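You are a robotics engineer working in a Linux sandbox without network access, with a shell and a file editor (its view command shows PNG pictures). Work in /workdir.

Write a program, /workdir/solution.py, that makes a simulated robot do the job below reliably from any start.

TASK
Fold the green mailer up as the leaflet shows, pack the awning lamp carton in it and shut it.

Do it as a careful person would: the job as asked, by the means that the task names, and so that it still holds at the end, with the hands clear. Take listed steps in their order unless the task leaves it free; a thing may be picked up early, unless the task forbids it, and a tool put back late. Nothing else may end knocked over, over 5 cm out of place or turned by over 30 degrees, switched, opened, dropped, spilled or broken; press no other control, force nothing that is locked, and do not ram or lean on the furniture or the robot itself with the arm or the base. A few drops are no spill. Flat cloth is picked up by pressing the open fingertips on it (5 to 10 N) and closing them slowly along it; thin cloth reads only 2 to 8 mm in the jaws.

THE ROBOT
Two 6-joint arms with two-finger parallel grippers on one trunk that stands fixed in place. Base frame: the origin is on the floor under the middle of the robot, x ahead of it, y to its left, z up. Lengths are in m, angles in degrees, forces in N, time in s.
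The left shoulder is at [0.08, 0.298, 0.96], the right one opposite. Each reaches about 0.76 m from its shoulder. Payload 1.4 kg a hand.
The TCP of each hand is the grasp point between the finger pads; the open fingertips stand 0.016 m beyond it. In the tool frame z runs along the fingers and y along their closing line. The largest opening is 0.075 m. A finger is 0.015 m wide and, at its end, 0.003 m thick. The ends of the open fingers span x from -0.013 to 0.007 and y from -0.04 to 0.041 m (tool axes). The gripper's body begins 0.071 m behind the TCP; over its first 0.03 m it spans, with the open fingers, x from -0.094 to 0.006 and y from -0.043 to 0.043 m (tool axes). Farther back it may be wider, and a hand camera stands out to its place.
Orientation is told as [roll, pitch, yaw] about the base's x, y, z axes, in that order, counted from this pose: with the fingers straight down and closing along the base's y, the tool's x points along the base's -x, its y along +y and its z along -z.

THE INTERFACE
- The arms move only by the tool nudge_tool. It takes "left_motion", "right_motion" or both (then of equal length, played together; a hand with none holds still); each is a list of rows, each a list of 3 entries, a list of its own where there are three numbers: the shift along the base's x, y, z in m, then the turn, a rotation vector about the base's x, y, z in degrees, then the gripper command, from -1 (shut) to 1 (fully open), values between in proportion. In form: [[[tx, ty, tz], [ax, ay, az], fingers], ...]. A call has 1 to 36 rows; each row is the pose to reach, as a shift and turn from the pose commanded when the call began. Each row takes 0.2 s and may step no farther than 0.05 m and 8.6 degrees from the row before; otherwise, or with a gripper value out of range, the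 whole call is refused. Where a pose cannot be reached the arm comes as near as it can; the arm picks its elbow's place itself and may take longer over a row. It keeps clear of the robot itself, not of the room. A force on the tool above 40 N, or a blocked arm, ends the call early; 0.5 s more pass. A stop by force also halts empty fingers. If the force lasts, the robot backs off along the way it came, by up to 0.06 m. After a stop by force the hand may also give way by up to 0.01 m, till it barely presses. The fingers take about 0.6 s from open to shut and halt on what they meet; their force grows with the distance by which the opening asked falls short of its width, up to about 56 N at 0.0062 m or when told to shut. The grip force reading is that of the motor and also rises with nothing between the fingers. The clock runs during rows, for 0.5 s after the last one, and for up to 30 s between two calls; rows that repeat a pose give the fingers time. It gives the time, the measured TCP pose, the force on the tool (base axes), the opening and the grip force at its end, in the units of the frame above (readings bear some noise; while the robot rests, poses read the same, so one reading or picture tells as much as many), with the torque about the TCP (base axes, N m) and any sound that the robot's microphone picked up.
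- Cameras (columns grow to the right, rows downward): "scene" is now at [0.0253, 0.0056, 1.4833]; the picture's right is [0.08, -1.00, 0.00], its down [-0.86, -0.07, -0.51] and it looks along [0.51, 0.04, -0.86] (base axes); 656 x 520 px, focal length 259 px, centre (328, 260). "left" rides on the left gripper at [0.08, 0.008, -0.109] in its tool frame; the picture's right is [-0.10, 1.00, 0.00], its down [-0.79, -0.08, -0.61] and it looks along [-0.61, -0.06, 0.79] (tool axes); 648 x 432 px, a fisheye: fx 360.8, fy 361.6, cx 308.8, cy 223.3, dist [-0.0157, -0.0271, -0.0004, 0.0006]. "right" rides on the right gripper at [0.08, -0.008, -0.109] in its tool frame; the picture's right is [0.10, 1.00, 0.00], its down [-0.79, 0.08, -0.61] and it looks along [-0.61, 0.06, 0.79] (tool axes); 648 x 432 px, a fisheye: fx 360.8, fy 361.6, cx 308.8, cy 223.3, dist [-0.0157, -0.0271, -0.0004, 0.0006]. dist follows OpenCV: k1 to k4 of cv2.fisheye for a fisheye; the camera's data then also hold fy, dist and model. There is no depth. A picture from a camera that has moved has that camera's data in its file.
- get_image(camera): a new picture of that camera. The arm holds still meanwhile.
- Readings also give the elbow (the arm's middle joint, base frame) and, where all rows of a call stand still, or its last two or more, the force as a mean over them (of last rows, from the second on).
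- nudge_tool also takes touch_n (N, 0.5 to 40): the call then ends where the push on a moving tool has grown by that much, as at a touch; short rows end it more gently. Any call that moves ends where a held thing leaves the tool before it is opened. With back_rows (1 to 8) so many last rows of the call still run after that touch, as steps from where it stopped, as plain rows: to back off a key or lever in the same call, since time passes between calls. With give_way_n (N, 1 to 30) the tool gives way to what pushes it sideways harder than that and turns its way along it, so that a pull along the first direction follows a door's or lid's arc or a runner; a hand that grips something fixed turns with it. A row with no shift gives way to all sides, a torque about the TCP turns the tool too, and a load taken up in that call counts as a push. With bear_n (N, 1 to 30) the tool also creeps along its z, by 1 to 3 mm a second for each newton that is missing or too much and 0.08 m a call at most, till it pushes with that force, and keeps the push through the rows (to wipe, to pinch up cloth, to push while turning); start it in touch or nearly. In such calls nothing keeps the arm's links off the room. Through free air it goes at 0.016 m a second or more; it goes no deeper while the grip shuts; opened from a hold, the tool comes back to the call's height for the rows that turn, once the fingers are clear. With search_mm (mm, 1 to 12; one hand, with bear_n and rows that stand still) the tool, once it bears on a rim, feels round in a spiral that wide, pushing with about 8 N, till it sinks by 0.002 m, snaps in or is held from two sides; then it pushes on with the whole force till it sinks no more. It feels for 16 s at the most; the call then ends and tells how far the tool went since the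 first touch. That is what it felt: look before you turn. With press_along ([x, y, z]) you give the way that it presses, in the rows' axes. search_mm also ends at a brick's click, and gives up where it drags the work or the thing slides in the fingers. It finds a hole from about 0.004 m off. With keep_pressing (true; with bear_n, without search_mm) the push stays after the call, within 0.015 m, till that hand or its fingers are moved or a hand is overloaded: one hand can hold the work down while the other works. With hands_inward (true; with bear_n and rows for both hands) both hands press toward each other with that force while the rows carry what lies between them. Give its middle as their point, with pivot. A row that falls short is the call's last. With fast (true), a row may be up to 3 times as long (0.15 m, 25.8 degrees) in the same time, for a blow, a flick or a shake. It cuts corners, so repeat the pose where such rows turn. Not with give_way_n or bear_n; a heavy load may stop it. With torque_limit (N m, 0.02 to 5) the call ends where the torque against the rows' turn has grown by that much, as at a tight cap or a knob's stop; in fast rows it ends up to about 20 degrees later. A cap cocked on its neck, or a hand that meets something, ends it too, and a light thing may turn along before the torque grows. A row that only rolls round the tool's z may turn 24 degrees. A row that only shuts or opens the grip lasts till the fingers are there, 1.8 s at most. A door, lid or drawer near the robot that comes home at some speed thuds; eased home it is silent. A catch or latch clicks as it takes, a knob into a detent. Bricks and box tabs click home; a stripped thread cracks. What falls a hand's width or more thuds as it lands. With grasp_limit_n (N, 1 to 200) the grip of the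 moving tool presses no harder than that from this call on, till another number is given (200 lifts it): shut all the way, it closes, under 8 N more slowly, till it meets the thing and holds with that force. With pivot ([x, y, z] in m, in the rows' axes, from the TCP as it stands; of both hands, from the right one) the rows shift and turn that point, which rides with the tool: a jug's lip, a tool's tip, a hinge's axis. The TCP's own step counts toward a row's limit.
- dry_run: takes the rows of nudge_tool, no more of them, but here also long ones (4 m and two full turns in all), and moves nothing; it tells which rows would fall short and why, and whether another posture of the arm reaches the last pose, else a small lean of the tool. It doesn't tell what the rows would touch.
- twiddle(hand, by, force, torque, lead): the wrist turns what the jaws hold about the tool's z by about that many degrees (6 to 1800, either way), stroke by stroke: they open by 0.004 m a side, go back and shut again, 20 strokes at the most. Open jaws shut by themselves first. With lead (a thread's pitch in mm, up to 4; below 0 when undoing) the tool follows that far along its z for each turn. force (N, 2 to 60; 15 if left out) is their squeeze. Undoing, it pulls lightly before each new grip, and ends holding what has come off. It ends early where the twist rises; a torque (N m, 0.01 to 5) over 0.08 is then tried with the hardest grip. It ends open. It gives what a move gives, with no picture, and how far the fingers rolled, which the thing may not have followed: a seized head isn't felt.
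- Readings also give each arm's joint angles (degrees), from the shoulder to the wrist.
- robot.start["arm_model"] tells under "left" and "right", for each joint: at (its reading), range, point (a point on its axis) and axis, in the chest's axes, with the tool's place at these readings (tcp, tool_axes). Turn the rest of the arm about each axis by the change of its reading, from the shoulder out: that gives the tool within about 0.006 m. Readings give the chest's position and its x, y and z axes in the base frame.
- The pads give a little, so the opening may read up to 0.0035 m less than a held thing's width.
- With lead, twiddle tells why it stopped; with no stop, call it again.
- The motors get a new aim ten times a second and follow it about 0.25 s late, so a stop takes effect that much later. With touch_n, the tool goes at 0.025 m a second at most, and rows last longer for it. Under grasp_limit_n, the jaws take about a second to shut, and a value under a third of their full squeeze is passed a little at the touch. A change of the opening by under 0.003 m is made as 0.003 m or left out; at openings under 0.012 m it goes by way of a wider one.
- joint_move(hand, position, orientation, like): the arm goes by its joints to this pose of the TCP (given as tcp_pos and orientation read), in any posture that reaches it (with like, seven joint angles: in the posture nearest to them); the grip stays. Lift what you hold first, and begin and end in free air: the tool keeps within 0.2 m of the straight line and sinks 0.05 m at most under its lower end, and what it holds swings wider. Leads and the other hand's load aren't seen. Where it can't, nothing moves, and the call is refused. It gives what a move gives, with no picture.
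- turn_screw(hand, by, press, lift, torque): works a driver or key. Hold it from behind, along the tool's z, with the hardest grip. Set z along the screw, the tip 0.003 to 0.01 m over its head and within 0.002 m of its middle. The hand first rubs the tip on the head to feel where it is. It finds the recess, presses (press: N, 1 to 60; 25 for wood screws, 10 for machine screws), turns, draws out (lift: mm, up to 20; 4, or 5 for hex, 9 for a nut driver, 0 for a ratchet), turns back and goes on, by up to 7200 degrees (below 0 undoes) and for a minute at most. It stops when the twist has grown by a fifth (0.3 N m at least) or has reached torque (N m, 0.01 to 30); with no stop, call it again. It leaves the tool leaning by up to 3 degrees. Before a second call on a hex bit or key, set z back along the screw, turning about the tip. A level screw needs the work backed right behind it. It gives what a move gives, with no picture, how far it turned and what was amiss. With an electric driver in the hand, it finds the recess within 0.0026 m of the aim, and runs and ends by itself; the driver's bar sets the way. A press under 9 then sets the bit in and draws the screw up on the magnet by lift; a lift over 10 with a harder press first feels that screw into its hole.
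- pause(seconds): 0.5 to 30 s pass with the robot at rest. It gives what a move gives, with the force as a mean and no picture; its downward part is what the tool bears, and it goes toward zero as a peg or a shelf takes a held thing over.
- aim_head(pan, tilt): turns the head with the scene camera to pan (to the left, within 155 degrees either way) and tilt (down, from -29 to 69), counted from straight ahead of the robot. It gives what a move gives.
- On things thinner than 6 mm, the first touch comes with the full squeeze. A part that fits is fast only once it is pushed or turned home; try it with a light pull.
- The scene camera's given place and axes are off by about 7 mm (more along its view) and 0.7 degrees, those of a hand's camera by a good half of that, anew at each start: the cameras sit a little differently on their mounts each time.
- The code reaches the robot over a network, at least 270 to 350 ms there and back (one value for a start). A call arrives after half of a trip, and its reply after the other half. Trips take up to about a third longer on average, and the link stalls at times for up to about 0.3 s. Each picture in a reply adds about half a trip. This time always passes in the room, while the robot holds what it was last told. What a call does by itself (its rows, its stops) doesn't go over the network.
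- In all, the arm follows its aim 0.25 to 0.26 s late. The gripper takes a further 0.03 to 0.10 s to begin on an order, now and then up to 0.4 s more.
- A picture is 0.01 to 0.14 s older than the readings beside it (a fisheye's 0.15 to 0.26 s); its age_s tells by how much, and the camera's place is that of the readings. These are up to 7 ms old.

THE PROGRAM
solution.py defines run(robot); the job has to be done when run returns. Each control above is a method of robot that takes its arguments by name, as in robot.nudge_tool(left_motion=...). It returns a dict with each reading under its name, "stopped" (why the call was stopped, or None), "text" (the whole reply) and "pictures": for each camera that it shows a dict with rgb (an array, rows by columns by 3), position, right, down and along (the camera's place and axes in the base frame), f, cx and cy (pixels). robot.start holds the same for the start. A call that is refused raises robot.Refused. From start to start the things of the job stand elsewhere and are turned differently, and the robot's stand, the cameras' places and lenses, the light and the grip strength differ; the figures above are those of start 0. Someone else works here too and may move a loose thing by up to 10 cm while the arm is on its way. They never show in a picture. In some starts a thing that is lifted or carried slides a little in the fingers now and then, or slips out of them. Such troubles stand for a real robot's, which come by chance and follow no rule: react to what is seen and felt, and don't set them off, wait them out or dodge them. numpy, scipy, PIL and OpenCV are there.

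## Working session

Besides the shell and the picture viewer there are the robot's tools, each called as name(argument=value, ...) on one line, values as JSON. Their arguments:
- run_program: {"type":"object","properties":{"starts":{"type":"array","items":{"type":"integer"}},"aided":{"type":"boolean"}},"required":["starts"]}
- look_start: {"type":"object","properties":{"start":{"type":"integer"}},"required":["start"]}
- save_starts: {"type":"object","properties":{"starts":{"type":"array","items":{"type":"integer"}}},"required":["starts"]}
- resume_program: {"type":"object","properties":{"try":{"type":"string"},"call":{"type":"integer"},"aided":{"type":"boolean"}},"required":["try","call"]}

Start 0 reads:
time_s: 0.0
left_tcp_pos: [0.2796, 0.2776, 1.0016]
left_orientation: [-0.7, 0.1, -0.4]
left_wrist_force: [-0.2, 0.2, -0.2]
left_moment: [0.0, -0.02, 0.03]
left_opening: 0.075
left_gripper_force: 0.1
left_joint angles: [4.4, -1.5, 0.0, 101.2, 80.3, 89.3, 4.0]
left_elbow: [0.0729, 0.2991, 1.224]
right_tcp_pos: [0.383, -0.4354, 0.9484]
right_orientation: [-0.6, -0.2, -0.8]
right_wrist_force: [-0.2, 0.2, -0.3]
right_moment: [0.01, 0.0, -0.01]
right_opening: 0.075
right_gripper_force: 0.1
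right_joint angles: [-20.1, 26.5, 0.0, 78.9, 74.2, 90.5, -19.3]
right_elbow: [0.1892, -0.3471, 1.196]
chest position: [0.0001, 0.0001, 0.9601]
chest axes: [[1.0, -0.0002, 0.0], [0.0002, 1.0, 0.0], [0.0, 0.0, 1.0]]
head pan, tilt: [4.5, 59.3]
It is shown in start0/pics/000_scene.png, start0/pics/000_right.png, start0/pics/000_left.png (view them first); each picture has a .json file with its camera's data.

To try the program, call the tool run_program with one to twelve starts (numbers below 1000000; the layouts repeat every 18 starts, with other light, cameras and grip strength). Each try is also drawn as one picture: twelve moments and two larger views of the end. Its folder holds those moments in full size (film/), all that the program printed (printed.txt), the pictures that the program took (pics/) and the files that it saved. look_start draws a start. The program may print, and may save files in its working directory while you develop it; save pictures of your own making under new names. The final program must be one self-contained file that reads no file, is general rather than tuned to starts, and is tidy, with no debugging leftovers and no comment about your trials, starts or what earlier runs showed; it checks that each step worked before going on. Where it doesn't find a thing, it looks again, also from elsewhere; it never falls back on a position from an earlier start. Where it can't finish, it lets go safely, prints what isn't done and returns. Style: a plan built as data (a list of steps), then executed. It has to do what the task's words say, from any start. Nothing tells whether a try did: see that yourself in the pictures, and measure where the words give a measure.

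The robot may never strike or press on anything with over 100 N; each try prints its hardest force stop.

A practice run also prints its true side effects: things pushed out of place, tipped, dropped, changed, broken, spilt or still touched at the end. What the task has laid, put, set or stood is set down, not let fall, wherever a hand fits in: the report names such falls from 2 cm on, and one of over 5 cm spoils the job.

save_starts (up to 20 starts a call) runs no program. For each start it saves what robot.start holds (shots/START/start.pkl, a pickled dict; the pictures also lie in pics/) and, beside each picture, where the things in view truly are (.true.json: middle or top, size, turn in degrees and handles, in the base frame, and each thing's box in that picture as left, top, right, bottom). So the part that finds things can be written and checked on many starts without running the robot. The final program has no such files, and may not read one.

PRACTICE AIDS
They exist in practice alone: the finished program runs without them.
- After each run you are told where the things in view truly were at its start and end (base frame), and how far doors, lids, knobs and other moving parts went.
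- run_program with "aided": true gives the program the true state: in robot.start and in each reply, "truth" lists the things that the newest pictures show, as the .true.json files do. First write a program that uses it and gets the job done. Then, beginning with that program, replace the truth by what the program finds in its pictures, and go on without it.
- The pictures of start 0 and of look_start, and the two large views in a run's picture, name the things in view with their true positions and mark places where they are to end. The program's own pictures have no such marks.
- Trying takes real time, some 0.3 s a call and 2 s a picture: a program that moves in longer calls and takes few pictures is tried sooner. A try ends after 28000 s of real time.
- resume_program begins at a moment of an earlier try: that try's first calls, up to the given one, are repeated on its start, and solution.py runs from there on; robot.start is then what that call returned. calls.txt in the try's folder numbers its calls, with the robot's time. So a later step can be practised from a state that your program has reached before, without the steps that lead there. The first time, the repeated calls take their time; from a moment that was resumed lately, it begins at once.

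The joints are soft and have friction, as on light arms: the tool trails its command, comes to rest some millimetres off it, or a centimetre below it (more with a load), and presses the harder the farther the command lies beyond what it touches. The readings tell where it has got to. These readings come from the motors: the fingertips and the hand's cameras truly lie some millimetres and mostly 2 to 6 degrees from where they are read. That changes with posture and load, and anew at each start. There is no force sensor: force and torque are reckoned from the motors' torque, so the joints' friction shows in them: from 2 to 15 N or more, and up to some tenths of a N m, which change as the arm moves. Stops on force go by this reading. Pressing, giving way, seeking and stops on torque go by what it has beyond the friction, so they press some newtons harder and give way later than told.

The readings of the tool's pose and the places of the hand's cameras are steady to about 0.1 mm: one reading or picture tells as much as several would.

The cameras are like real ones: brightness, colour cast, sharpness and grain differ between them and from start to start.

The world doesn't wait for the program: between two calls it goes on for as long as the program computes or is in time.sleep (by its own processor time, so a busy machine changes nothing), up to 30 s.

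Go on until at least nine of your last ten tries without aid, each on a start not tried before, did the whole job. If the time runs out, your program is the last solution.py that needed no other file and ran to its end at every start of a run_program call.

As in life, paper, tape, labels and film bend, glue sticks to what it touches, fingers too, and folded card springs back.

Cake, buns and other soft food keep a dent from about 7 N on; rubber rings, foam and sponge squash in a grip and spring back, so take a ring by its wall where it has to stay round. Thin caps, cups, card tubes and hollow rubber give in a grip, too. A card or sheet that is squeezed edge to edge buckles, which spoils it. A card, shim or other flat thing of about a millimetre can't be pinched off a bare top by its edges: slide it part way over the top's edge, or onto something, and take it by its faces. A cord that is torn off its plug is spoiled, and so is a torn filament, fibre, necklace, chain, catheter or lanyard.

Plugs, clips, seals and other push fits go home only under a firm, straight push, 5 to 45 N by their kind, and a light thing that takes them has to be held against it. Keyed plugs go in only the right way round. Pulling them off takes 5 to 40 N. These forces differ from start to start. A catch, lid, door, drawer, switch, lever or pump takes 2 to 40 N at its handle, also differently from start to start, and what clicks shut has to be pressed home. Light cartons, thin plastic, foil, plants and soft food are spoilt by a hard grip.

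```bash
cd /workdir; ls -laR . | head -50; for f in start0/pics/*.json; do echo $f; cat $f; echo; done
```

```text
.:
total 16
drwxr-xr-x  4 agent agent 4096 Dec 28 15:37 .
drwxr-xr-x 22 root  root  4096 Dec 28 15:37 ..
drwxr-xr-x  2 agent agent 4096 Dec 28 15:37 pics
drwxr-xr-x  3 agent agent 4096 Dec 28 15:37 start0

./pics:
total 8
drwxr-xr-x 2 agent agent 4096 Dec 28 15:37 .
drwxr-xr-x 4 agent agent 4096 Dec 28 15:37 ..

./start0:
total 12
drwxr-xr-x 3 agent agent 4096 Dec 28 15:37 .
drwxr-xr-x 4 agent agent 4096 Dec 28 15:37 ..
drwxr-xr-x 2 agent agent 4096 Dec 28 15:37 pics

./start0/pics:
total 1396
drwxr-xr-x 2 agent agent   4096 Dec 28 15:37 .
drwxr-xr-x 3 agent agent   4096 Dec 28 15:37 ..
-rw-r--r-- 1 agent agent    276 Jan  1  1970 000_left.json
-rw-r--r-- 1 agent agent 465807 Jan  1  1970 000_left.png
-rw-r--r-- 1 agent agent    277 Jan  1  1970 000_right.json
-rw-r--r-- 1 agent agent 401629 Jan  1  1970 000_right.png
-rw-r--r-- 1 agent agent    197 Jan  1  1970 000_scene.json
-rw-r--r-- 1 agent agent 535080 Jan  1  1970 000_scene.png
start0/pics/000_left.json
{"position": [0.1991, 0.2869, 1.1113], "right": [0.1031, 0.9946, -0.0124], "down": [0.7872, -0.074, 0.6122], "along": [0.608, -0.0729, -0.7906], "f": 360.8, "cx": 308.8, "cy": 223.3, "fy": 361.6, "dist": [-0.0157, -0.0271, -0.0004, 0.0006], "model": "fisheye", "age_s": 0.233}
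start0/pics/000_right.json
{"position": [0.3016, -0.4414, 1.058], "right": [-0.0841, 0.9964, -0.0096], "down": [0.7856, 0.0723, 0.6146], "along": [0.6131, 0.0441, -0.7889], "f": 360.8, "cx": 308.8, "cy": 223.3, "fy": 361.6, "dist": [-0.0157, -0.0271, -0.0004, 0.0006], "model": "fisheye", "age_s": 0.211}
start0/pics/000_scene.json
{"position": [0.0253, 0.0056, 1.4833], "right": [0.0777, -0.997, 0.0], "down": [-0.8575, -0.0668, -0.5101], "along": [0.5086, 0.0396, -0.8601], "f": 258.9, "cx": 328.0, "cy": 260.0, "age_s": 0.038}
```

View /workdir/start0/pics/000_scene.png

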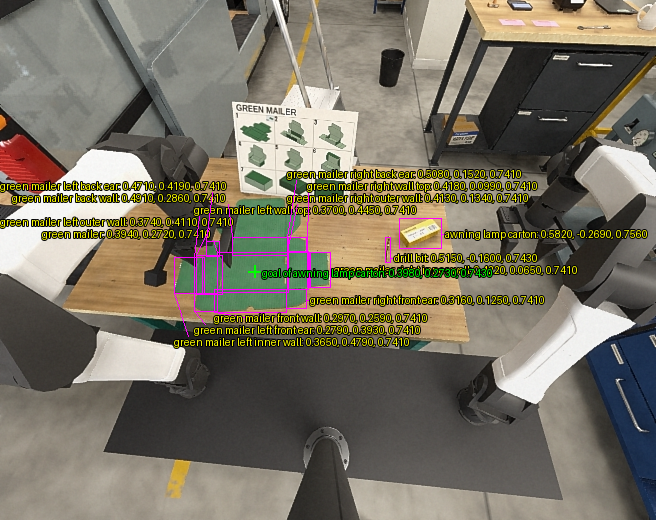

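View /workdir/start0/pics/000_right.png

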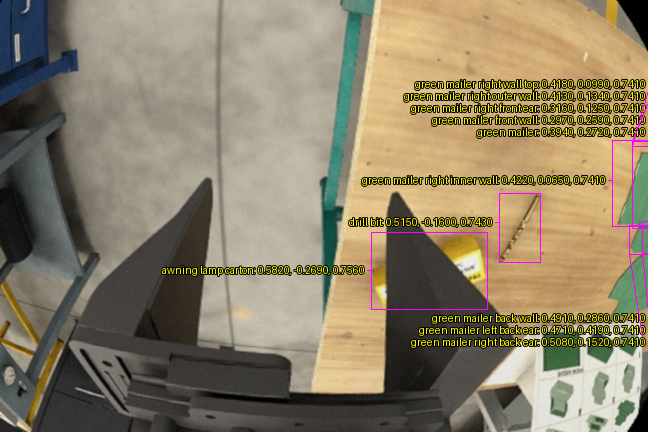

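View /workdir/start0/pics/000_left.png

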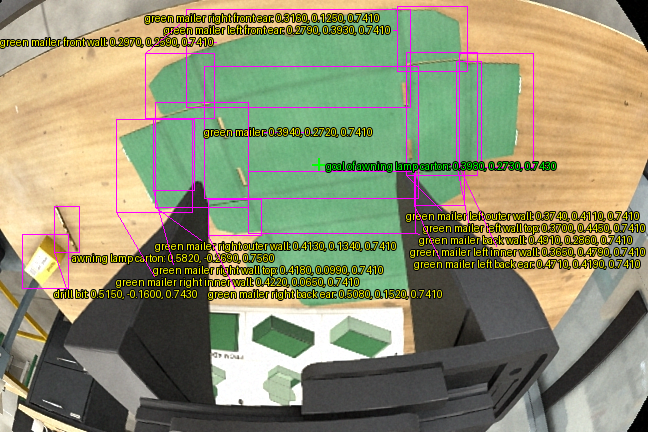

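save_starts(starts=[0,1,2,3,4,5,6,7,8,9,10,11,12,13,14,15,16,17])

```text
shots/0: start.pkl, pics/000_scene.true.json, pics/000_right.true.json, pics/000_left.true.json
shots/1: start.pkl, pics/000_scene.true.json, pics/000_right.true.json, pics/000_left.true.json
shots/2: start.pkl, pics/000_scene.true.json, pics/000_right.true.json, pics/000_left.true.json
shots/3: start.pkl, pics/000_scene.true.json, pics/000_right.true.json, pics/000_left.true.json
shots/4: start.pkl, pics/000_scene.true.json, pics/000_right.true.json, pics/000_left.true.json
shots/5: start.pkl, pics/000_scene.true.json, pics/000_right.true.json, pics/000_left.true.json
shots/6: start.pkl, pics/000_scene.true.json, pics/000_right.true.json, pics/000_left.true.json
shots/7: start.pkl, pics/000_scene.true.json, pics/000_right.true.json, pics/000_left.true.json
shots/8: start.pkl, pics/000_scene.true.json, pics/000_right.true.json, pics/000_left.true.json
shots/9: start.pkl, pics/000_scene.true.json, pics/000_right.true.json, pics/000_left.true.json
shots/10: start.pkl, pics/000_scene.true.json, pics/000_right.true.json, pics/000_left.true.json
shots/11: start.pkl, pics/000_scene.true.json, pics/000_right.true.json, pics/000_left.true.json
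shots/12: start.pkl, pics/000_scene.true.json, pics/000_right.true.json, pics/000_left.true.json
shots/13: start.pkl, pics/000_scene.true.json, pics/000_right.true.json, pics/000_left.true.json
shots/14: start.pkl, pics/000_scene.true.json, pics/000_right.true.json, pics/000_left.true.json
shots/15: start.pkl, pics/000_scene.true.json, pics/000_right.true.json, pics/000_left.true.json
shots/16: start.pkl, pics/000_scene.true.json, pics/000_right.true.json, pics/000_left.true.json
shots/17: start.pkl, pics/000_scene.true.json, pics/000_right.true.json, pics/000_left.true.json
```

```bash
cd /workdir; ls -R shots | head -40; nproc; free -g; python3 -V; python3 -c "import cv2, scipy, numpy; print(cv2.__version__, scipy.__version__, numpy.__version__)"; pip list 2>/dev/null | head -50
```

```text
shots:
0
1
10
11
12
13
14
15
16
17
2
3
4
5
6
7
8
9

shots/0:
pics
start.pkl

shots/0/pics:
000_left.json
000_left.png
000_left.true.json
000_right.json
000_right.png
000_right.true.json
000_scene.json
000_scene.png
000_scene.true.json

shots/1:
pics
start.pkl

shots/1/pics:
2
               total        used        free      shared  buff/cache   available
Mem:               3           0           3           0           0           3
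Swap:              0           0           0
Python 3.13.15
4.12.0 1.16.1 2.3.5
```

```bash
cd /workdir; cat shots/0/pics/000_scene.true.json; echo; python3 -c "
import pickle
s=pickle.load(open('shots/0/start.pkl','rb'))
for k,v in s.items():
    if k=='pictures':
        for c,p in v.items(): print(c,{a:(b if a!='rgb' else b.shape) for a,b in p.items()})
    else: print(k,':',v)
"
```

```text
{"time_s": 0.0, "things": [{"name": "green mailer", "centre": [0.394, 0.272, 0.741], "size": [0.216, 0.133, 0.003], "yaw": -82.0, "tilt": 0, "foot_top_z": [0.74, 0.743], "box": [217, 252, 288, 292]}, {"name": "awning lamp carton", "centre": [0.582, -0.269, 0.756], "size": [0.13, 0.052, 0.032], "yaw": -59.0, "tilt": 0, "foot_top_z": [0.74, 0.772], "box": [399, 218, 441, 248]}, {"name": "green mailer inside", "top": [0.398, 0.273, 0.743], "size": [0.172, 0.106], "yaw": -82.0}, {"name": "green mailer front wall", "centre": [0.297, 0.259, 0.741], "moves": "turns", "axis": [-0.14, 0.99, 0.0], "pivot": [0.328, 0.263, 0.741], "now": 0.0, "shut_open": [90.0, 0.0], "box": [214, 289, 286, 312]}, {"name": "green mailer left front ear", "centre": [0.279, 0.393, 0.741], "handles": [[0.28, 0.417, 0.741]], "moves": "turns", "axis": [0.99, 0.14, 0.0], "pivot": [0.281, 0.363, 0.741], "now": -0.0, "shut_open": [90.0, 0.0], "box": [194, 293, 217, 311]}, {"name": "green mailer right front ear", "centre": [0.316, 0.125, 0.741], "handles": [[0.324, 0.102, 0.741]], "moves": "turns", "axis": [-0.99, -0.14, 0.0], "pivot": [0.31, 0.155, 0.741], "now": -0.0, "shut_open": [90.0, 0.0], "box": [286, 289, 306, 308]}, {"name": "green mailer left outer wall", "centre": [0.374, 0.411, 0.741], "moves": "turns", "axis": [0.99, 0.14, 0.0], "pivot": [0.379, 0.38, 0.741], "now": 0.0, "shut_open": [90.0, 0.0], "box":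 [196, 255, 222, 294]}, {"name": "green mailer left wall top", "centre": [0.37, 0.445, 0.741], "moves": "turns", "axis": [0.99, 0.14, 0.0], "pivot": [0.37, 0.442, 0.741], "now": 0.0, "shut_open": [90.0, 0.0], "box": [194, 257, 204, 293]}, {"name": "green mailer right outer wall", "centre": [0.413, 0.134, 0.741], "moves": "turns", "axis": [-0.99, -0.14, 0.0], "pivot": [0.408, 0.165, 0.741], "now": 0.0, "shut_open": [90.0, 0.0], "box": [287, 251, 308, 289]}, {"name": "green mailer back wall", "centre": [0.491, 0.286, 0.741], "moves": "turns", "axis": [0.14, -0.99, 0.0], "pivot": [0.459, 0.281, 0.741], "now": -0.0, "shut_open": [90.0, 0.0], "box": [232, 237, 288, 255]}, {"name": "green mailer left inner wall", "centre": [0.365, 0.479, 0.741], "handles": [[0.362, 0.502, 0.741]], "moves": "turns", "axis": [0.99, 0.14, 0.0], "pivot": [0.369, 0.449, 0.741], "now": 0.0, "shut_open": [90.0, 0.0], "box": [174, 257, 202, 293]}, {"name": "green mailer right wall top", "centre": [0.418, 0.099, 0.741], "moves": "turns", "axis": [-0.99, -0.14, 0.0], "pivot": [0.417, 0.103, 0.741], "now": 0.0, "shut_open": [90.0, 0.0], "box": [307, 252, 310, 287]}, {"name": "green mailer left back ear", "centre": [0.471, 0.419, 0.741], "handles": [[0.464, 0.443, 0.741]], "moves": "turns", "axis": [0.99, 0.14, 0.0], "pivot": [0.477, 0.39, 0.741], "now": 0.0, "shut_open": [90.0, 0.0], "box": [206, 241, 219, 256]}, {"name": "green mailer right inner wall", "centre": [0.422, 0.065, 0.741], "handles": [[0.425, 0.042, 0.741]], "moves": "turns", "axis": [-0.99, -0.14, 0.0], "pivot": [0.418, 0.096, 0.741], "now": 0.0, "shut_open": [90.0, 0.0], "box": [309, 252, 330, 287]}, {"name": "drill bit", "centre": [0.515, -0.16, 0.743], "size": [0.104, 0.006, 0.007], "yaw": -7.0, "tilt": 0, "foot_top_z": [0.74, 0.747], "box":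 [385, 237, 390, 262]}, {"name": "green mailer right back ear", "centre": [0.508, 0.152, 0.741], "handles": [[0.507, 0.127, 0.741]], "moves": "turns", "axis": [-0.99, -0.14, 0.0], "pivot": [0.506, 0.182, 0.741], "now": 0.0, "shut_open": [90.0, 0.0], "box": [287, 237, 306, 252]}]}
stopped : None
text : time_s: 0.0
left_tcp_pos: [0.2796, 0.2776, 1.0016]
left_orientation: [-0.7, 0.1, -0.4]
left_wrist_force: [-0.2, 0.2, -0.2]
left_moment: [0.0, -0.02, 0.03]
left_opening: 0.075
left_gripper_force: 0.1
left_joint angles: [4.4, -1.5, 0.0, 101.2, 80.3, 89.3, 4.0]
left_elbow: [0.0729, 0.2991, 1.224]
right_tcp_pos: [0.383, -0.4354, 0.9484]
right_orientation: [-0.6, -0.2, -0.8]
right_wrist_force: [-0.2, 0.2, -0.3]
right_moment: [0.01, 0.0, -0.01]
right_opening: 0.075
right_gripper_force: 0.1
right_joint angles: [-20.1, 26.5, 0.0, 78.9, 74.2, 90.5, -19.3]
right_elbow: [0.1892, -0.3471, 1.196]
chest position: [0.0001, 0.0001, 0.9601]
chest axes: [[1.0, -0.0002, 0.0], [0.0002, 1.0, 0.0], [0.0, 0.0, 1.0]]
head pan, tilt: [4.5, 59.3]
time_s : 0.0
left_tcp_pos : [0.2796, 0.2776, 1.0016]
left_orientation : [-0.7, 0.1, -0.4]
left_wrist_force : [-0.2, 0.2, -0.2]
left_moment : [0.0, -0.02, 0.03]
left_opening : 0.075
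left_gripper_force : 0.1
left_joint angles : [4.4, -1.5, 0.0, 101.2, 80.3, 89.3, 4.0]
left_elbow : [0.0729, 0.2991, 1.224]
right_tcp_pos : [0.383, -0.4354, 0.9484]
right_orientation : [-0.6, -0.2, -0.8]
right_wrist_force : [-0.2, 0.2, -0.3]
right_moment : [0.01, 0.0, -0.01]
right_opening : 0.075
right_gripper_force : 0.1
right_joint angles : [-20.1, 26.5, 0.0, 78.9, 74.2, 90.5, -19.3]
right_elbow : [0.1892, -0.3471, 1.196]
chest position : [0.0001, 0.0001, 0.9601]
chest axes : [[1.0, -0.0002, 0.0], [0.0002, 1.0, 0.0], [0.0, 0.0, 1.0]]
head pan, tilt : [4.5, 59.3]
scene {'position': array([0.0253, 0.0056, 1.4833]), 'right': array([ 0.0777, -0.997 ,  0.    ]), 'down': array([-0.8575, -0.0668, -0.5101]), 'along': array([ 0.5086,  0.0396, -0.8601]), 'f': 258.9, 'cx': 328.0, 'cy': 260.0, 'age_s': 0.038, 'rgb': (520, 656, 3)}
right {'position': array([ 0.3016, -0.4414,  1.058 ]), 'right': array([-0.0841,  0.9964, -0.0096]), 'down': array([0.7856, 0.0723, 0.6146]), 'along': array([ 0.6131,  0.0441, -0.7889]), 'f': 360.8, 'cx': 308.8, 'cy': 223.3, 'fy': 361.6, 'dist': array([-0.0157, -0.0271, -0.0004,  0.0006]), 'model': 'fisheye', 'age_s': 0.211, 'rgb': (432, 648, 3)}
left {'position': array([0.1991, 0.2869, 1.1113]), 'right': array([ 0.1031,  0.9946, -0.0124]), 'down': array([ 0.7872, -0.074 ,  0.6122]), 'along': array([ 0.608 , -0.0729, -0.7906]), 'f': 360.8, 'cx': 308.8, 'cy': 223.3, 'fy': 361.6, 'dist': array([-0.0157, -0.0271, -0.0004,  0.0006]), 'model': 'fisheye', 'age_s': 0.233, 'rgb': (432, 648, 3)}
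arm_model : {'left': {'at': [4.41, -1.47, 0.0, 101.2, 80.35, 89.26, 4.04], 'range': [[-148.0, 173.0], [-88.0, 118.0], [0.0, 0.0], [2.0, 175.0], [-88.0, 88.0], [2.0, 178.0], [-118.0, 118.0]], 'point': [[0.06, 0.3, -0.0409], [0.0799, 0.2984, 0.0], [0.0799, 0.2984, 0.0], [0.0732, 0.299, 0.2639], [0.324, 0.2796, 0.2817], [0.3633, 0.2766, 0.2076], [0.3239, 0.2792, 0.1724]], 'axis': [[0.0, 0.0, -1.0], [0.077, 0.997, 0.0], [0.0, 0.0, 0.0], [0.077, 0.997, 0.0], [0.077, 0.997, 0.0], [0.997, -0.077, -0.0013], [0.0023, 0.0127, 0.9999]], 'slides': [False, False, False, False, False, False, False], 'tcp': [0.2796, 0.2778, 0.0415], 'tool_axes': [[-1.0, 0.0066, 0.0022], [0.0066, 0.9999, -0.0127], [-0.0023, -0.0127, -0.9999]]}, 'right': {'at': [-20.13, 26.54, 0.0, 78.89, 74.23, 90.49, -19.31], 'range': [[-148.0, 173.0], [-88.0, 118.0], [0.0, 0.0], [2.0, 175.0], [-88.0, 88.0], [2.0, 178.0], [-118.0, 118.0]], 'point': [[0.06, -0.3, -0.0409], [0.0788, -0.3069, 0.0], [0.0788, -0.3069, 0.0], [0.1896, -0.3475, 0.2362], [0.4263, -0.4342, 0.2288], [0.4638, -0.448, 0.155], [0.4268, -0.4348, 0.1195]], 'axis': [[0.0, 0.0, 1.0], [0.3442, 0.9389, 0.0], [0.0, 0.0, 0.0], [0.3442, 0.9389, 0.0], [0.3442, 0.9389, 0.0], [-0.9389, 0.3441, -0.0059], [0.0026, -0.01, -0.9999]], 'slides': [False, False, False, False, False, False, False], 'tcp': [0.3831, -0.4354, -0.0116], 'tool_axes': [[-0.9999, 0.0144, -0.0027], [0.0144, 0.9998, -0.01], [0.0026, -0.01, -0.9999]]}}
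```

View /workdir/shots/0/pics/000_scene.png

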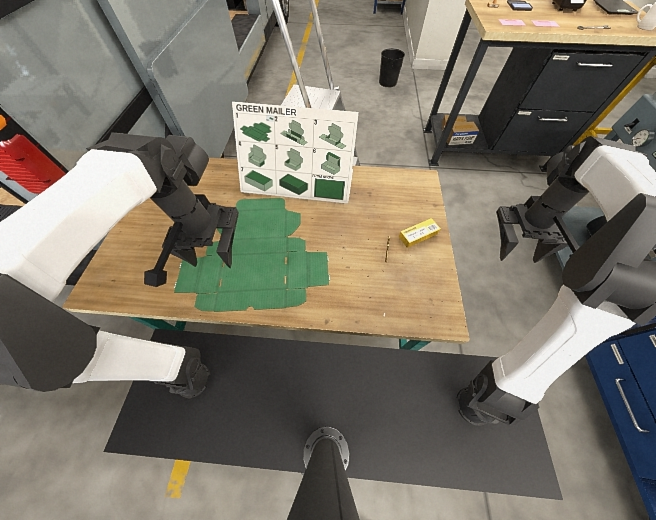

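```bash
cd /workdir; mkdir -p tools out; cat > tools/mont.py <<'E'
import sys, numpy as np
from PIL import Image, ImageDraw
def montage(files, out, cols=3, crop=None, scale=1.0, labels=None):
    ims=[]
    for i,f in enumerate(files):
        im=Image.open(f).convert('RGB') if isinstance(f,str) else Image.fromarray(f)
        if crop: im=im.crop(crop)
        if scale!=1: im=im.resize((int(im.width*scale),int(im.height*scale)),Image.LANCZOS)
        d=ImageDraw.Draw(im); t=labels[i] if labels else (f if isinstance(f,str) else str(i))
        d.rectangle((0,0,6*len(t)+4,12),fill=(0,0,0)); d.text((2,0),t,fill=(255,255,0))
        ims.append(im)
    w=max(i.width for i in ims); h=max(i.height for i in ims)
    rows=(len(ims)+cols-1)//cols
    M=Image.new('RGB',(w*cols,h*rows))
    for k,im in enumerate(ims): M.paste(im,((k%cols)*w,(k//cols)*h))
    M.save(out)
E
python3 -c "
import sys; sys.path.insert(0,'tools')
from mont import *
montage([f'shots/{i}/pics/000_scene.png' for i in range(9)],'out/m1.png',3,(60,60,600,400))
montage([f'shots/{i}/pics/000_scene.png' for i in range(9,18)],'out/m2.png',3,(60,60,600,400))
"
python3 - <<'E'
import json,pickle
for i in range(18):
    T={}
    for c in ['scene','left','right']:
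        for t in json.load(open(f'/workdir/shots/{i}/pics/000_{c}.true.json'))['things']: T[t['name']]=t
    s=pickle.load(open(f'/workdir/shots/{i}/start.pkl','rb'))
    print(i, s['left_tcp_pos'], s['right_tcp_pos'], s['head pan, tilt'], s['chest position'])
    for n,t in T.items():
        if 'size' in t: print('    ',n,t.get('centre',t.get('top')),t['size'],t['yaw'])
    print('    ',[n.replace('green mailer ','') for n,t in T.items() if 'size' not in t])
E
```

```text
0 [0.2796, 0.2776, 1.0016] [0.383, -0.4354, 0.9484] [4.5, 59.3] [0.0001, 0.0001, 0.9601]
     green mailer [0.394, 0.272, 0.741] [0.216, 0.133, 0.003] -82.0
     awning lamp carton [0.582, -0.269, 0.756] [0.13, 0.052, 0.032] -59.0
     green mailer inside [0.398, 0.273, 0.743] [0.172, 0.106] -82.0
     drill bit [0.515, -0.16, 0.743] [0.104, 0.006, 0.007] -7.0
     ['front wall', 'left front ear', 'right front ear', 'left outer wall', 'left wall top', 'right outer wall', 'back wall', 'left inner wall', 'right wall top', 'left back ear', 'right inner wall', 'right back ear']
1 [0.3134, 0.3535, 0.9484] [0.1659, -0.5457, 1.0017] [-15.1, 50.2] [0.0001, 0.0, 0.9599]
     green mailer [0.399, -0.088, 0.741] [0.216, 0.133, 0.003] -133.0
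     awning lamp carton [0.488, -0.597, 0.756] [0.13, 0.052, 0.032] 157.0
     green mailer inside [0.402, -0.09, 0.743] [0.172, 0.106] -133.0
     drill bit [0.322, -0.407, 0.743] [0.104, 0.006, 0.007] -52.0
     ['left front ear', 'right inner wall', 'left inner wall', 'right wall top', 'left wall top', 'front wall', 'right back ear', 'left outer wall', 'right lid wing', 'right outer wall']
2 [0.3276, 0.2198, 0.95] [0.3734, -0.4548, 0.9472] [27.2, 54.7] [0.0, -0.0001, 0.9601]
     green mailer [0.342, 0.139, 0.741] [0.216, 0.133, 0.003] -78.0
     awning lamp carton [0.614, -0.012, 0.756] [0.13, 0.052, 0.032] 179.0
     green mailer inside [0.346, 0.139, 0.743] [0.172, 0.106] -78.0
     ['left outer wall', 'left wall top', 'left back ear', 'left front ear', 'left inner wall', 'back wall', 'front wall', 'left lid wing', 'lid', 'right outer wall', 'right back ear', 'right front ear', 'right wall top']
3 [0.3577, 0.3905, 0.9494] [0.3892, -0.418, 0.9407] [25.8, 52.1] [0.0001, 0.0002, 0.96]
     green mailer [0.388, 0.231, 0.741] [0.216, 0.133, 0.003] -101.0
     awning lamp carton [0.63, -0.025, 0.756] [0.13, 0.052, 0.032] -13.0
     green mailer inside [0.392, 0.23, 0.743] [0.172, 0.106] -101.0
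     drill bit [0.515, -0.16, 0.743] [0.104, 0.006, 0.007] -7.0
     ['left front ear', 'left outer wall', 'left wall top', 'left inner wall', 'front wall', 'left back ear', 'back wall', 'left lid wing', 'right front ear', 'lid', 'right outer wall', 'right back ear']
4 [0.3086, 0.1313, 0.9507] [0.2626, -0.465, 1.0153] [-1.2, 56.3] [-0.0, 0.0001, 0.96]
     green mailer [0.422, 0.079, 0.741] [0.216, 0.133, 0.003] -110.0
     awning lamp carton [0.738, -0.245, 0.756] [0.13, 0.052, 0.032] -81.0
     green mailer inside [0.426, 0.078, 0.743] [0.172, 0.106] -110.0
     ['front wall', 'left front ear', 'right front ear', 'left outer wall', 'right outer wall', 'left wall top', 'back wall', 'right wall top', 'left inner wall', 'left back ear', 'right inner wall', 'right back ear', 'lid']
5 [0.2806, 0.2797, 0.949] [0.299, -0.3965, 0.9769] [4.9, 64.2] [-0.0001, 0.0001, 0.96]
     green mailer [0.271, 0.166, 0.741] [0.216, 0.133, 0.003] -77.0
     awning lamp carton [0.522, -0.092, 0.756] [0.13, 0.052, 0.032] 15.0
     green mailer inside [0.275, 0.167, 0.743] [0.172, 0.106] -77.0
     ['left outer wall', 'left back ear', 'left wall top', 'left inner wall', 'back wall', 'left front ear', 'left lid wing', 'front wall', 'lid', 'right back ear', 'right outer wall', 'tuck flap', 'right front ear']
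6 [0.3424, 0.1996, 0.949] [0.2769, -0.4399, 0.9743] [10.0, 66.5] [-0.0001, 0.0, 0.96]
     green mailer [0.261, 0.07, 0.741] [0.216, 0.133, 0.003] -108.0
     awning lamp carton [0.536, -0.078, 0.759] [0.13, 0.052, 0.032] -94.0
     green mailer inside [0.265, 0.069, 0.743] [0.172, 0.106] -108.0
     drill bit [0.415, -0.21, 0.743] [0.104, 0.006, 0.007] -7.0
     ['left outer wall', 'left wall top', 'left back ear', 'left inner wall', 'left front ear', 'left lid wing', 'back wall', 'front wall', 'lid', 'tuck flap', 'right back ear', 'right outer wall']
7 [0.3223, 0.231, 0.9484] [0.2675, -0.0385, 0.9494] [-3.2, 56.0] [-0.0, -0.0, 0.96]
     green mailer [0.347, 0.2, 0.741] [0.216, 0.133, 0.003] -88.0
     awning lamp carton [0.774, -0.127, 0.756] [0.13, 0.052, 0.032] -43.0
     green mailer inside [0.351, 0.2, 0.743] [0.172, 0.106] -88.0
     ['front wall', 'right inner wall', 'right front ear', 'right wall top', 'left outer wall', 'left front ear', 'back wall', 'right outer wall', 'left wall top', 'left back ear', 'left inner wall', 'right back ear', 'lid']
8 [0.3154, 0.3237, 0.9484] [0.2692, 0.0203, 0.9519] [12.9, 63.0] [0.0001, 0.0001, 0.9599]
     green mailer [0.274, 0.272, 0.741] [0.216, 0.133, 0.003] -112.0
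     awning lamp carton [0.669, -0.167, 0.756] [0.13, 0.052, 0.032] 47.0
     green mailer inside [0.278, 0.27, 0.743] [0.172, 0.106] -112.0
     drill bit [0.415, -0.06, 0.743] [0.104, 0.006, 0.007] -7.0
     ['left outer wall', 'back wall', 'left back ear', 'right inner wall', 'right back ear', 'left wall top', 'right wall top', 'front wall', 'left front ear', 'left inner wall', 'right outer wall', 'right lid wing']
9 [0.3152, 0.345, 0.9484] [0.3036, -0.3882, 0.9767] [12.9, 60.8] [-0.0001, 0.0002, 0.9599]
     green mailer [0.292, 0.256, 0.741] [0.216, 0.133, 0.003] -86.0
     awning lamp carton [0.645, -0.24, 0.756] [0.13, 0.052, 0.032] -47.0
     green mailer inside [0.296, 0.256, 0.743] [0.172, 0.106] -86.0
     ['left outer wall', 'left back ear', 'left wall top', 'back wall', 'left inner wall', 'left front ear', 'front wall', 'left lid wing', 'lid', 'right outer wall', 'right back ear', 'right front ear', 'right wall top']
10 [0.2798, 0.4063, 0.9746] [0.3155, -0.3477, 0.9457] [28.0, 62.4] [0.0001, -0.0001, 0.96]
     green mailer [0.277, 0.268, 0.741] [0.216, 0.133, 0.003] -63.0
     awning lamp carton [0.519, 0.036, 0.756] [0.13, 0.052, 0.032] 37.0
     green mailer inside [0.281, 0.27, 0.743] [0.172, 0.106] -63.0
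     ['left back ear', 'left outer wall', 'left wall top', 'left inner wall', 'back wall', 'left lid wing', 'left front ear', 'lid', 'front wall', 'tuck flap', 'right back ear', 'right outer wall', 'right lid wing']
11 [0.3447, 0.1935, 0.9496] [0.3345, -0.5119, 0.9513] [-5.3, 61.5] [-0.0001, -0.0004, 0.96]
     green mailer [0.288, 0.057, 0.741] [0.216, 0.133, 0.003] -103.0
     awning lamp carton [0.482, -0.116, 0.759] [0.13, 0.052, 0.032] -83.0
     green mailer inside [0.291, 0.056, 0.743] [0.172, 0.106] -103.0
     ['left outer wall', 'left wall top', 'left inner wall', 'left back ear', 'left front ear', 'back wall', 'left lid wing', 'front wall', 'lid', 'right outer wall', 'right back ear', 'tuck flap', 'right front ear']
12 [0.3318, 0.319, 0.9487] [0.3129, -0.3586, 0.9767] [29.3, 66.6] [0.0002, 0.0001, 0.96]
     green mailer [0.322, 0.23, 0.741] [0.216, 0.133, 0.003] -70.0
     awning lamp carton [0.543, 0.039, 0.756] [0.13, 0.052, 0.032] -152.0
     green mailer inside [0.326, 0.232, 0.743] [0.172, 0.106] -70.0
     ['left outer wall', 'left back ear', 'left wall top', 'back wall', 'left inner wall', 'left front ear', 'front wall', 'left lid wing', 'lid', 'right back ear', 'right outer wall', 'right front ear', 'right lid wing']
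13 [0.2832, 0.1774, 0.9944] [0.3722, -0.4503, 0.9512] [1.2, 59.7] [-0.0001, 0.0001, 0.9599]
     green mailer [0.307, 0.184, 0.741] [0.216, 0.133, 0.003] -85.0
     awning lamp carton [0.704, -0.133, 0.756] [0.13, 0.052, 0.032] 59.0
     green mailer inside [0.311, 0.184, 0.743] [0.172, 0.106] -85.0
     ['front wall', 'back wall', 'right outer wall', 'left outer wall', 'right front ear', 'left front ear', 'right wall top', 'left wall top', 'right back ear', 'left back ear', 'right inner wall', 'left inner wall', 'lid']
14 [0.3151, 0.2397, 1.0191] [0.3722, -0.4493, 0.9494] [14.4, 60.7] [0.0002, -0.0002, 0.96]
     green mailer [0.248, 0.164, 0.741] [0.216, 0.133, 0.003] -89.0
     awning lamp carton [0.602, -0.141, 0.756] [0.13, 0.052, 0.032] 173.0
     green mailer inside [0.252, 0.164, 0.743] [0.172, 0.106] -89.0
     ['left back ear', 'back wall', 'left outer wall', 'left wall top', 'left lid wing', 'lid', 'left inner wall', 'left front ear', 'front wall', 'right back ear', 'right outer wall', 'tuck flap', 'right lid wing']
15 [0.3476, 0.1913, 0.9496] [0.3393, -0.5081, 0.9517] [-4.5, 50.5] [-0.0001, -0.0, 0.96]
     green mailer [0.406, 0.09, 0.741] [0.216, 0.133, 0.003] -52.0
     awning lamp carton [0.728, -0.151, 0.756] [0.13, 0.052, 0.032] 116.0
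     green mailer inside [0.409, 0.093, 0.743] [0.172, 0.106] -52.0
     ['left outer wall', 'left wall top', 'left back ear', 'left inner wall', 'left front ear', 'back wall', 'front wall', 'left lid wing', 'lid', 'right outer wall', 'right back ear', 'right front ear', 'tuck flap']
16 [0.3445, 0.1935, 0.9492] [0.285, -0.4309, 0.9828] [8.9, 60.8] [0.0, -0.0002, 0.96]
     green mailer [0.32, 0.164, 0.741] [0.216, 0.133, 0.003] -64.0
     awning lamp carton [0.633, -0.252, 0.756] [0.13, 0.052, 0.032] -169.0
     green mailer inside [0.324, 0.166, 0.743] [0.172, 0.106] -64.0
     ['back wall', 'left outer wall', 'left back ear', 'front wall', 'lid', 'right outer wall', 'left wall top', 'right back ear', 'left front ear', 'left lid wing', 'right wall top', 'left inner wall', 'right front ear']
17 [0.3075, 0.3191, 0.9491] [0.3107, -0.3631, 0.946] [10.7, 56.2] [0.0001, 0.0001, 0.9599]
     green mailer [0.394, 0.292, 0.741] [0.216, 0.133, 0.003] -61.0
     awning lamp carton [0.653, -0.022, 0.756] [0.13, 0.052, 0.032] 143.0
     green mailer inside [0.398, 0.294, 0.743] [0.172, 0.106] -61.0
     ['front wall', 'left front ear', 'left outer wall', 'left wall top', 'left inner wall', 'back wall', 'left back ear', 'right front ear', 'right outer wall', 'right wall top', 'right back ear', 'left lid wing', 'lid']
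```

View /workdir/out/m1.png

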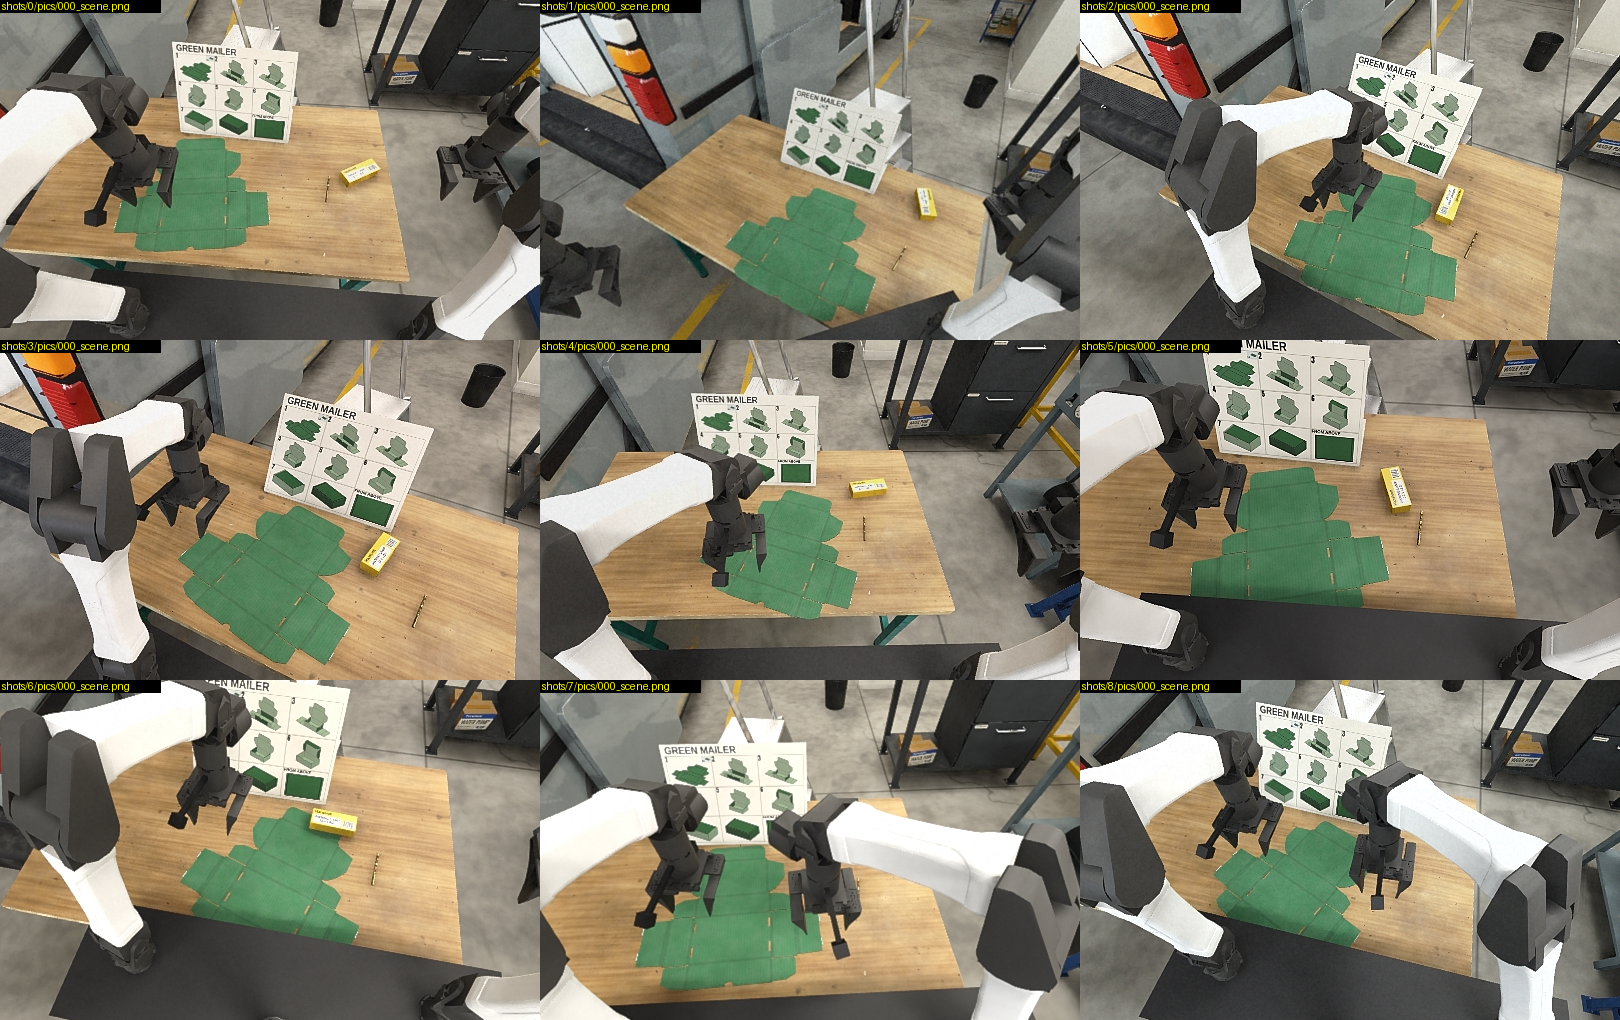

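View /workdir/out/m2.png

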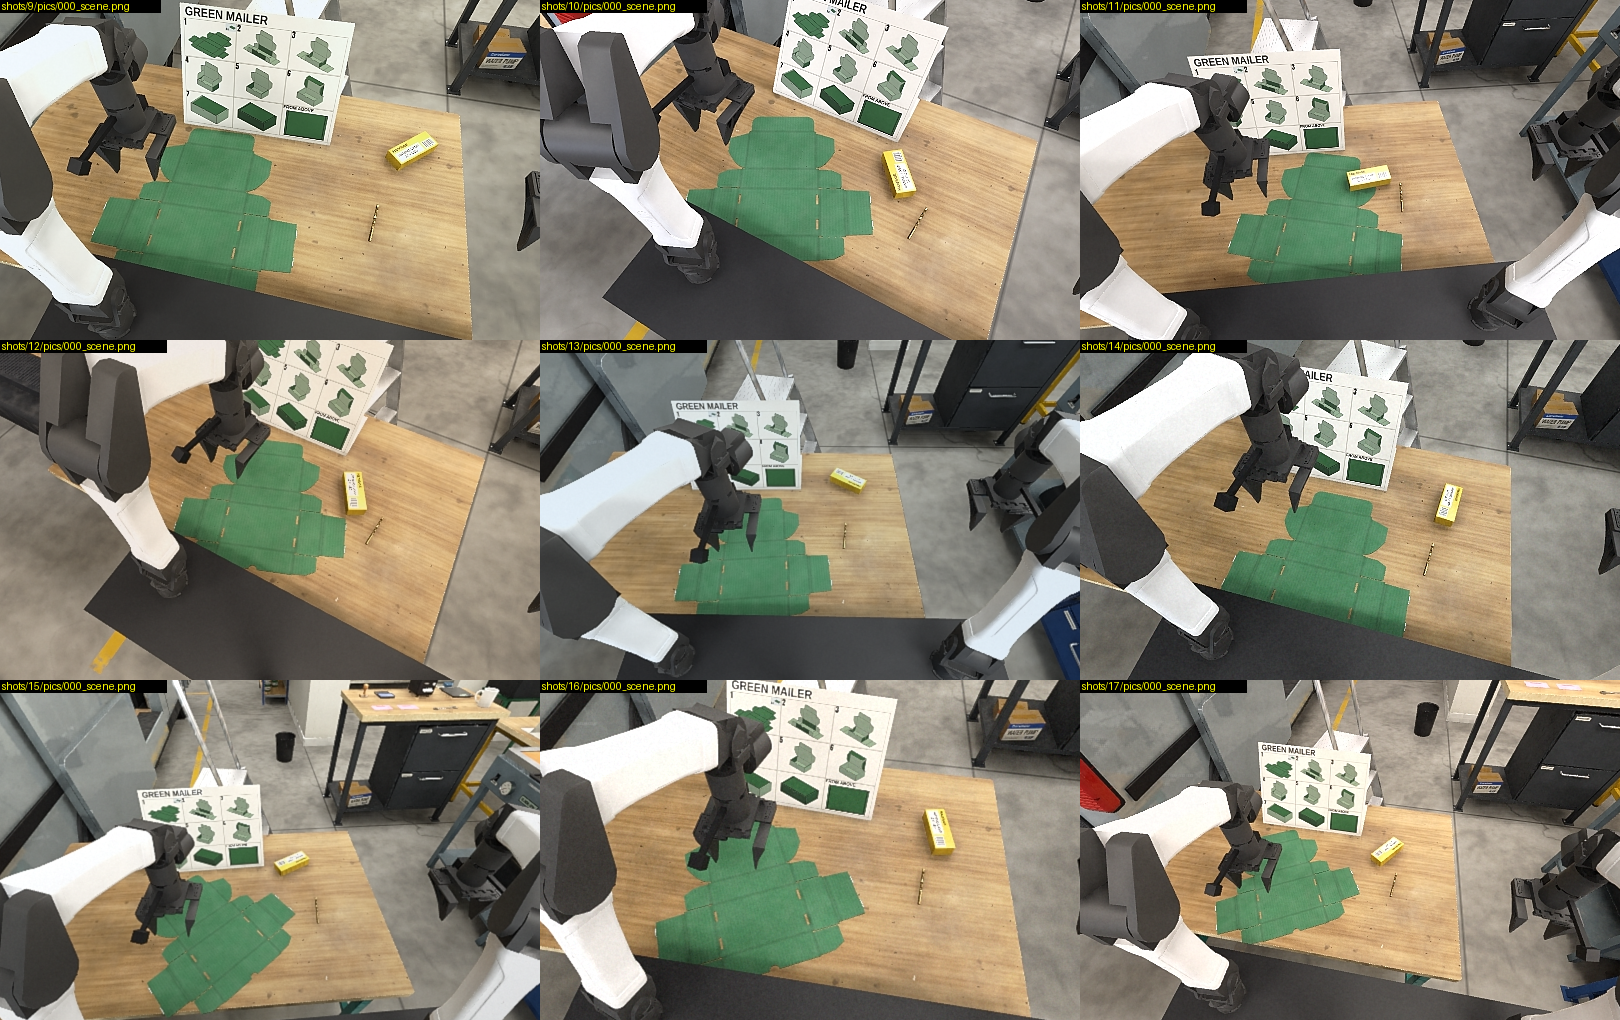

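```bash
cd /workdir; python3 -c "
import importlib
for m in ['matplotlib','mujoco','numba','trimesh','torch','sklearn','skimage']:
    try: importlib.import_module(m); print(m,'ok')
    except Exception as e: print(m,'no')
"; which gcc g++ cc
python3 - <<'E'
import json,numpy as np
np.set_printoptions(precision=4,suppress=True)
from collections import defaultdict
D=defaultdict(list)
for i in range(18):
    T={}
    for c in ['scene','left','right']:
        for t in json.load(open(f'/workdir/shots/{i}/pics/000_{c}.true.json'))['things']: T[t['name']]=t
    m=T['green mailer']; c=np.array(m['centre']); a=np.radians(m['yaw'])
    # refine yaw from pivots
    u=np.array([np.cos(a),np.sin(a),0]); v=np.array([-np.sin(a),np.cos(a),0])
    R=np.stack([u,v,[0,0,1]])
    for n,t in T.items():
        if 'pivot' in t:
            D[n].append(np.r_[R@(np.array(t['centre'])-c),R@(np.array(t['pivot'])-c),R@np.array(t['axis']),R@(np.array(t.get('handles',[t['centre']])[0])-c),t['shut_open']])
for n in sorted(D):
    a=np.mean(D[n],0); print(f'{n[13:]:18s}',len(D[n]),'c',a[:2],'piv',a[3:5],'ax',a[6:8],'h',a[9:11],a[12:])
E
cat > solution.py <<'E'
import numpy as np
from scipy.spatial.transform import Rotation as Rot
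from PIL import Image
def run(robot):
    s=robot.start
    print(s['text'])
    print(type(robot), [a for a in dir(robot) if not a.startswith('_')])
    def mv(hand,pos,ori):
        try:
            r=robot.joint_move(hand=hand,position=pos,orientation=ori)
            print(r['text'])
        except robot.Refused as e: print('refused',e)
    mv('left',[0.40,0.27,0.93],[0,0,0])
    r=robot.get_image(camera='left'); print(r['text'], r.keys())
    mv('left',[0.55,0.30,0.95],[0,-30,0])
    r=robot.get_image(camera='left')
    mv('left',[0.62,0.25,0.92],[0,-45,0])
    r=robot.get_image(camera='left')
    mv('left',[0.58,0.2,0.90],[0,-45,0])
    r=robot.get_image(camera='left')
    r=robot.get_image(camera='scene')
    mv('left',[0.45,0.27,0.93],[0,30,0])
    r=robot.get_image(camera='left')
    mv('left',[0.55,0.27,0.90],[0,25,0])
    r=robot.get_image(camera='left')
    r=robot.nudge_tool(left_motion=[[[0,0,0.02],[0,0,0],-1]]*3)
    print(r['text'], r.keys(), r['pictures'].keys())
    r=robot.dry_run(left_motion=[[[0,0,0.02],[0,0,0],-1],[[0.5,0,0.02],[0,0,0],-1]])
    print(r)
    r=robot.get_image(camera='scene')
E
```

```text
matplotlib no
mujoco ok
numba no
trimesh no
torch no
sklearn no
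skimage no
back wall          17 c [0.     0.0982] piv [0.     0.0665] ax [ 0.9999 -0.0005] h [0.     0.0982] [90.  0.]
front wall         18 c [-0.0001 -0.0978] piv [-0.     -0.0664] ax [-1.0002  0.0001] h [-0.0001 -0.0978] [90.  0.]
left back ear      17 c [-0.1347  0.0968] piv [-0.1049  0.0989] ax [0.0005 0.9999] h [-0.1593  0.093 ] [90.  0.]
left front ear     18 c [-0.1349 -0.0966] piv [-0.105  -0.0986] ax [0.0001 1.0002] h [-0.1594 -0.0926] [90.  0.]
left inner wall    18 c [-0.2092  0.    ] piv [-0.1781  0.0001] ax [0.0001 1.0002] h [-0.2323  0.0001] [90.  0.]
left lid wing      12 c [-0.1201  0.1963] piv [-0.0965  0.1931] ax [0.0028 0.9997] h [-0.1426  0.2109] [90.  0.]
left outer wall    18 c [-0.1401 -0.0001] piv [-0.1084  0.    ] ax [0.0001 1.0002] h [-0.1401 -0.0001] [90.  0.]
left wall top      18 c [-0.1749  0.0002] piv [-0.1713  0.    ] ax [0.0001 1.0002] h [-0.1749  0.0002] [90.  0.]
lid                15 c [0.0002 0.1945] piv [0.0001 0.1294] ax [ 0.9998 -0.001 ] h [0.0002 0.1945] [90.  0.]
right back ear     18 c [0.1348 0.0965] piv [0.1049 0.0986] ax [-0.0001 -1.0002] h [0.1595 0.0928] [90.  0.]
right front ear    13 c [ 0.1348 -0.0969] piv [ 0.1048 -0.0987] ax [-0.0001 -0.9995] h [ 0.1593 -0.0929] [90.  0.]
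right inner wall   6 c [0.2092 0.0006] piv [0.1782 0.0007] ax [ 0.0054 -1.0011] h [0.2325 0.0007] [90.  0.]
right lid wing     5 c [0.1201 0.1962] piv [0.0966 0.193 ] ax [ 0.0018 -1.0015] h [0.1425 0.2107] [90.  0.]
right outer wall   18 c [0.1401 0.0001] piv [0.1082 0.    ] ax [-0.0001 -1.0002] h [0.1401 0.0001] [90.  0.]
right wall top     10 c [0.1749 0.    ] piv [ 0.1713 -0.    ] ax [ 0.0019 -1.0013] h [0.1749 0.    ] [90.  0.]
tuck flap          6 c [0.0007 0.2871] piv [0.0004 0.2591] ax [ 0.999  -0.0046] h [0.0004 0.3071] [90.  0.]which: no gcc in (/usr/local/sbin:/usr/local/bin:/usr/sbin:/usr/bin:/sbin:/bin)
which: no g++ in (/usr/local/sbin:/usr/local/bin:/usr/sbin:/usr/bin:/sbin:/bin)
which: no cc in (/usr/local/sbin:/usr/local/bin:/usr/sbin:/usr/bin:/sbin:/bin)
```

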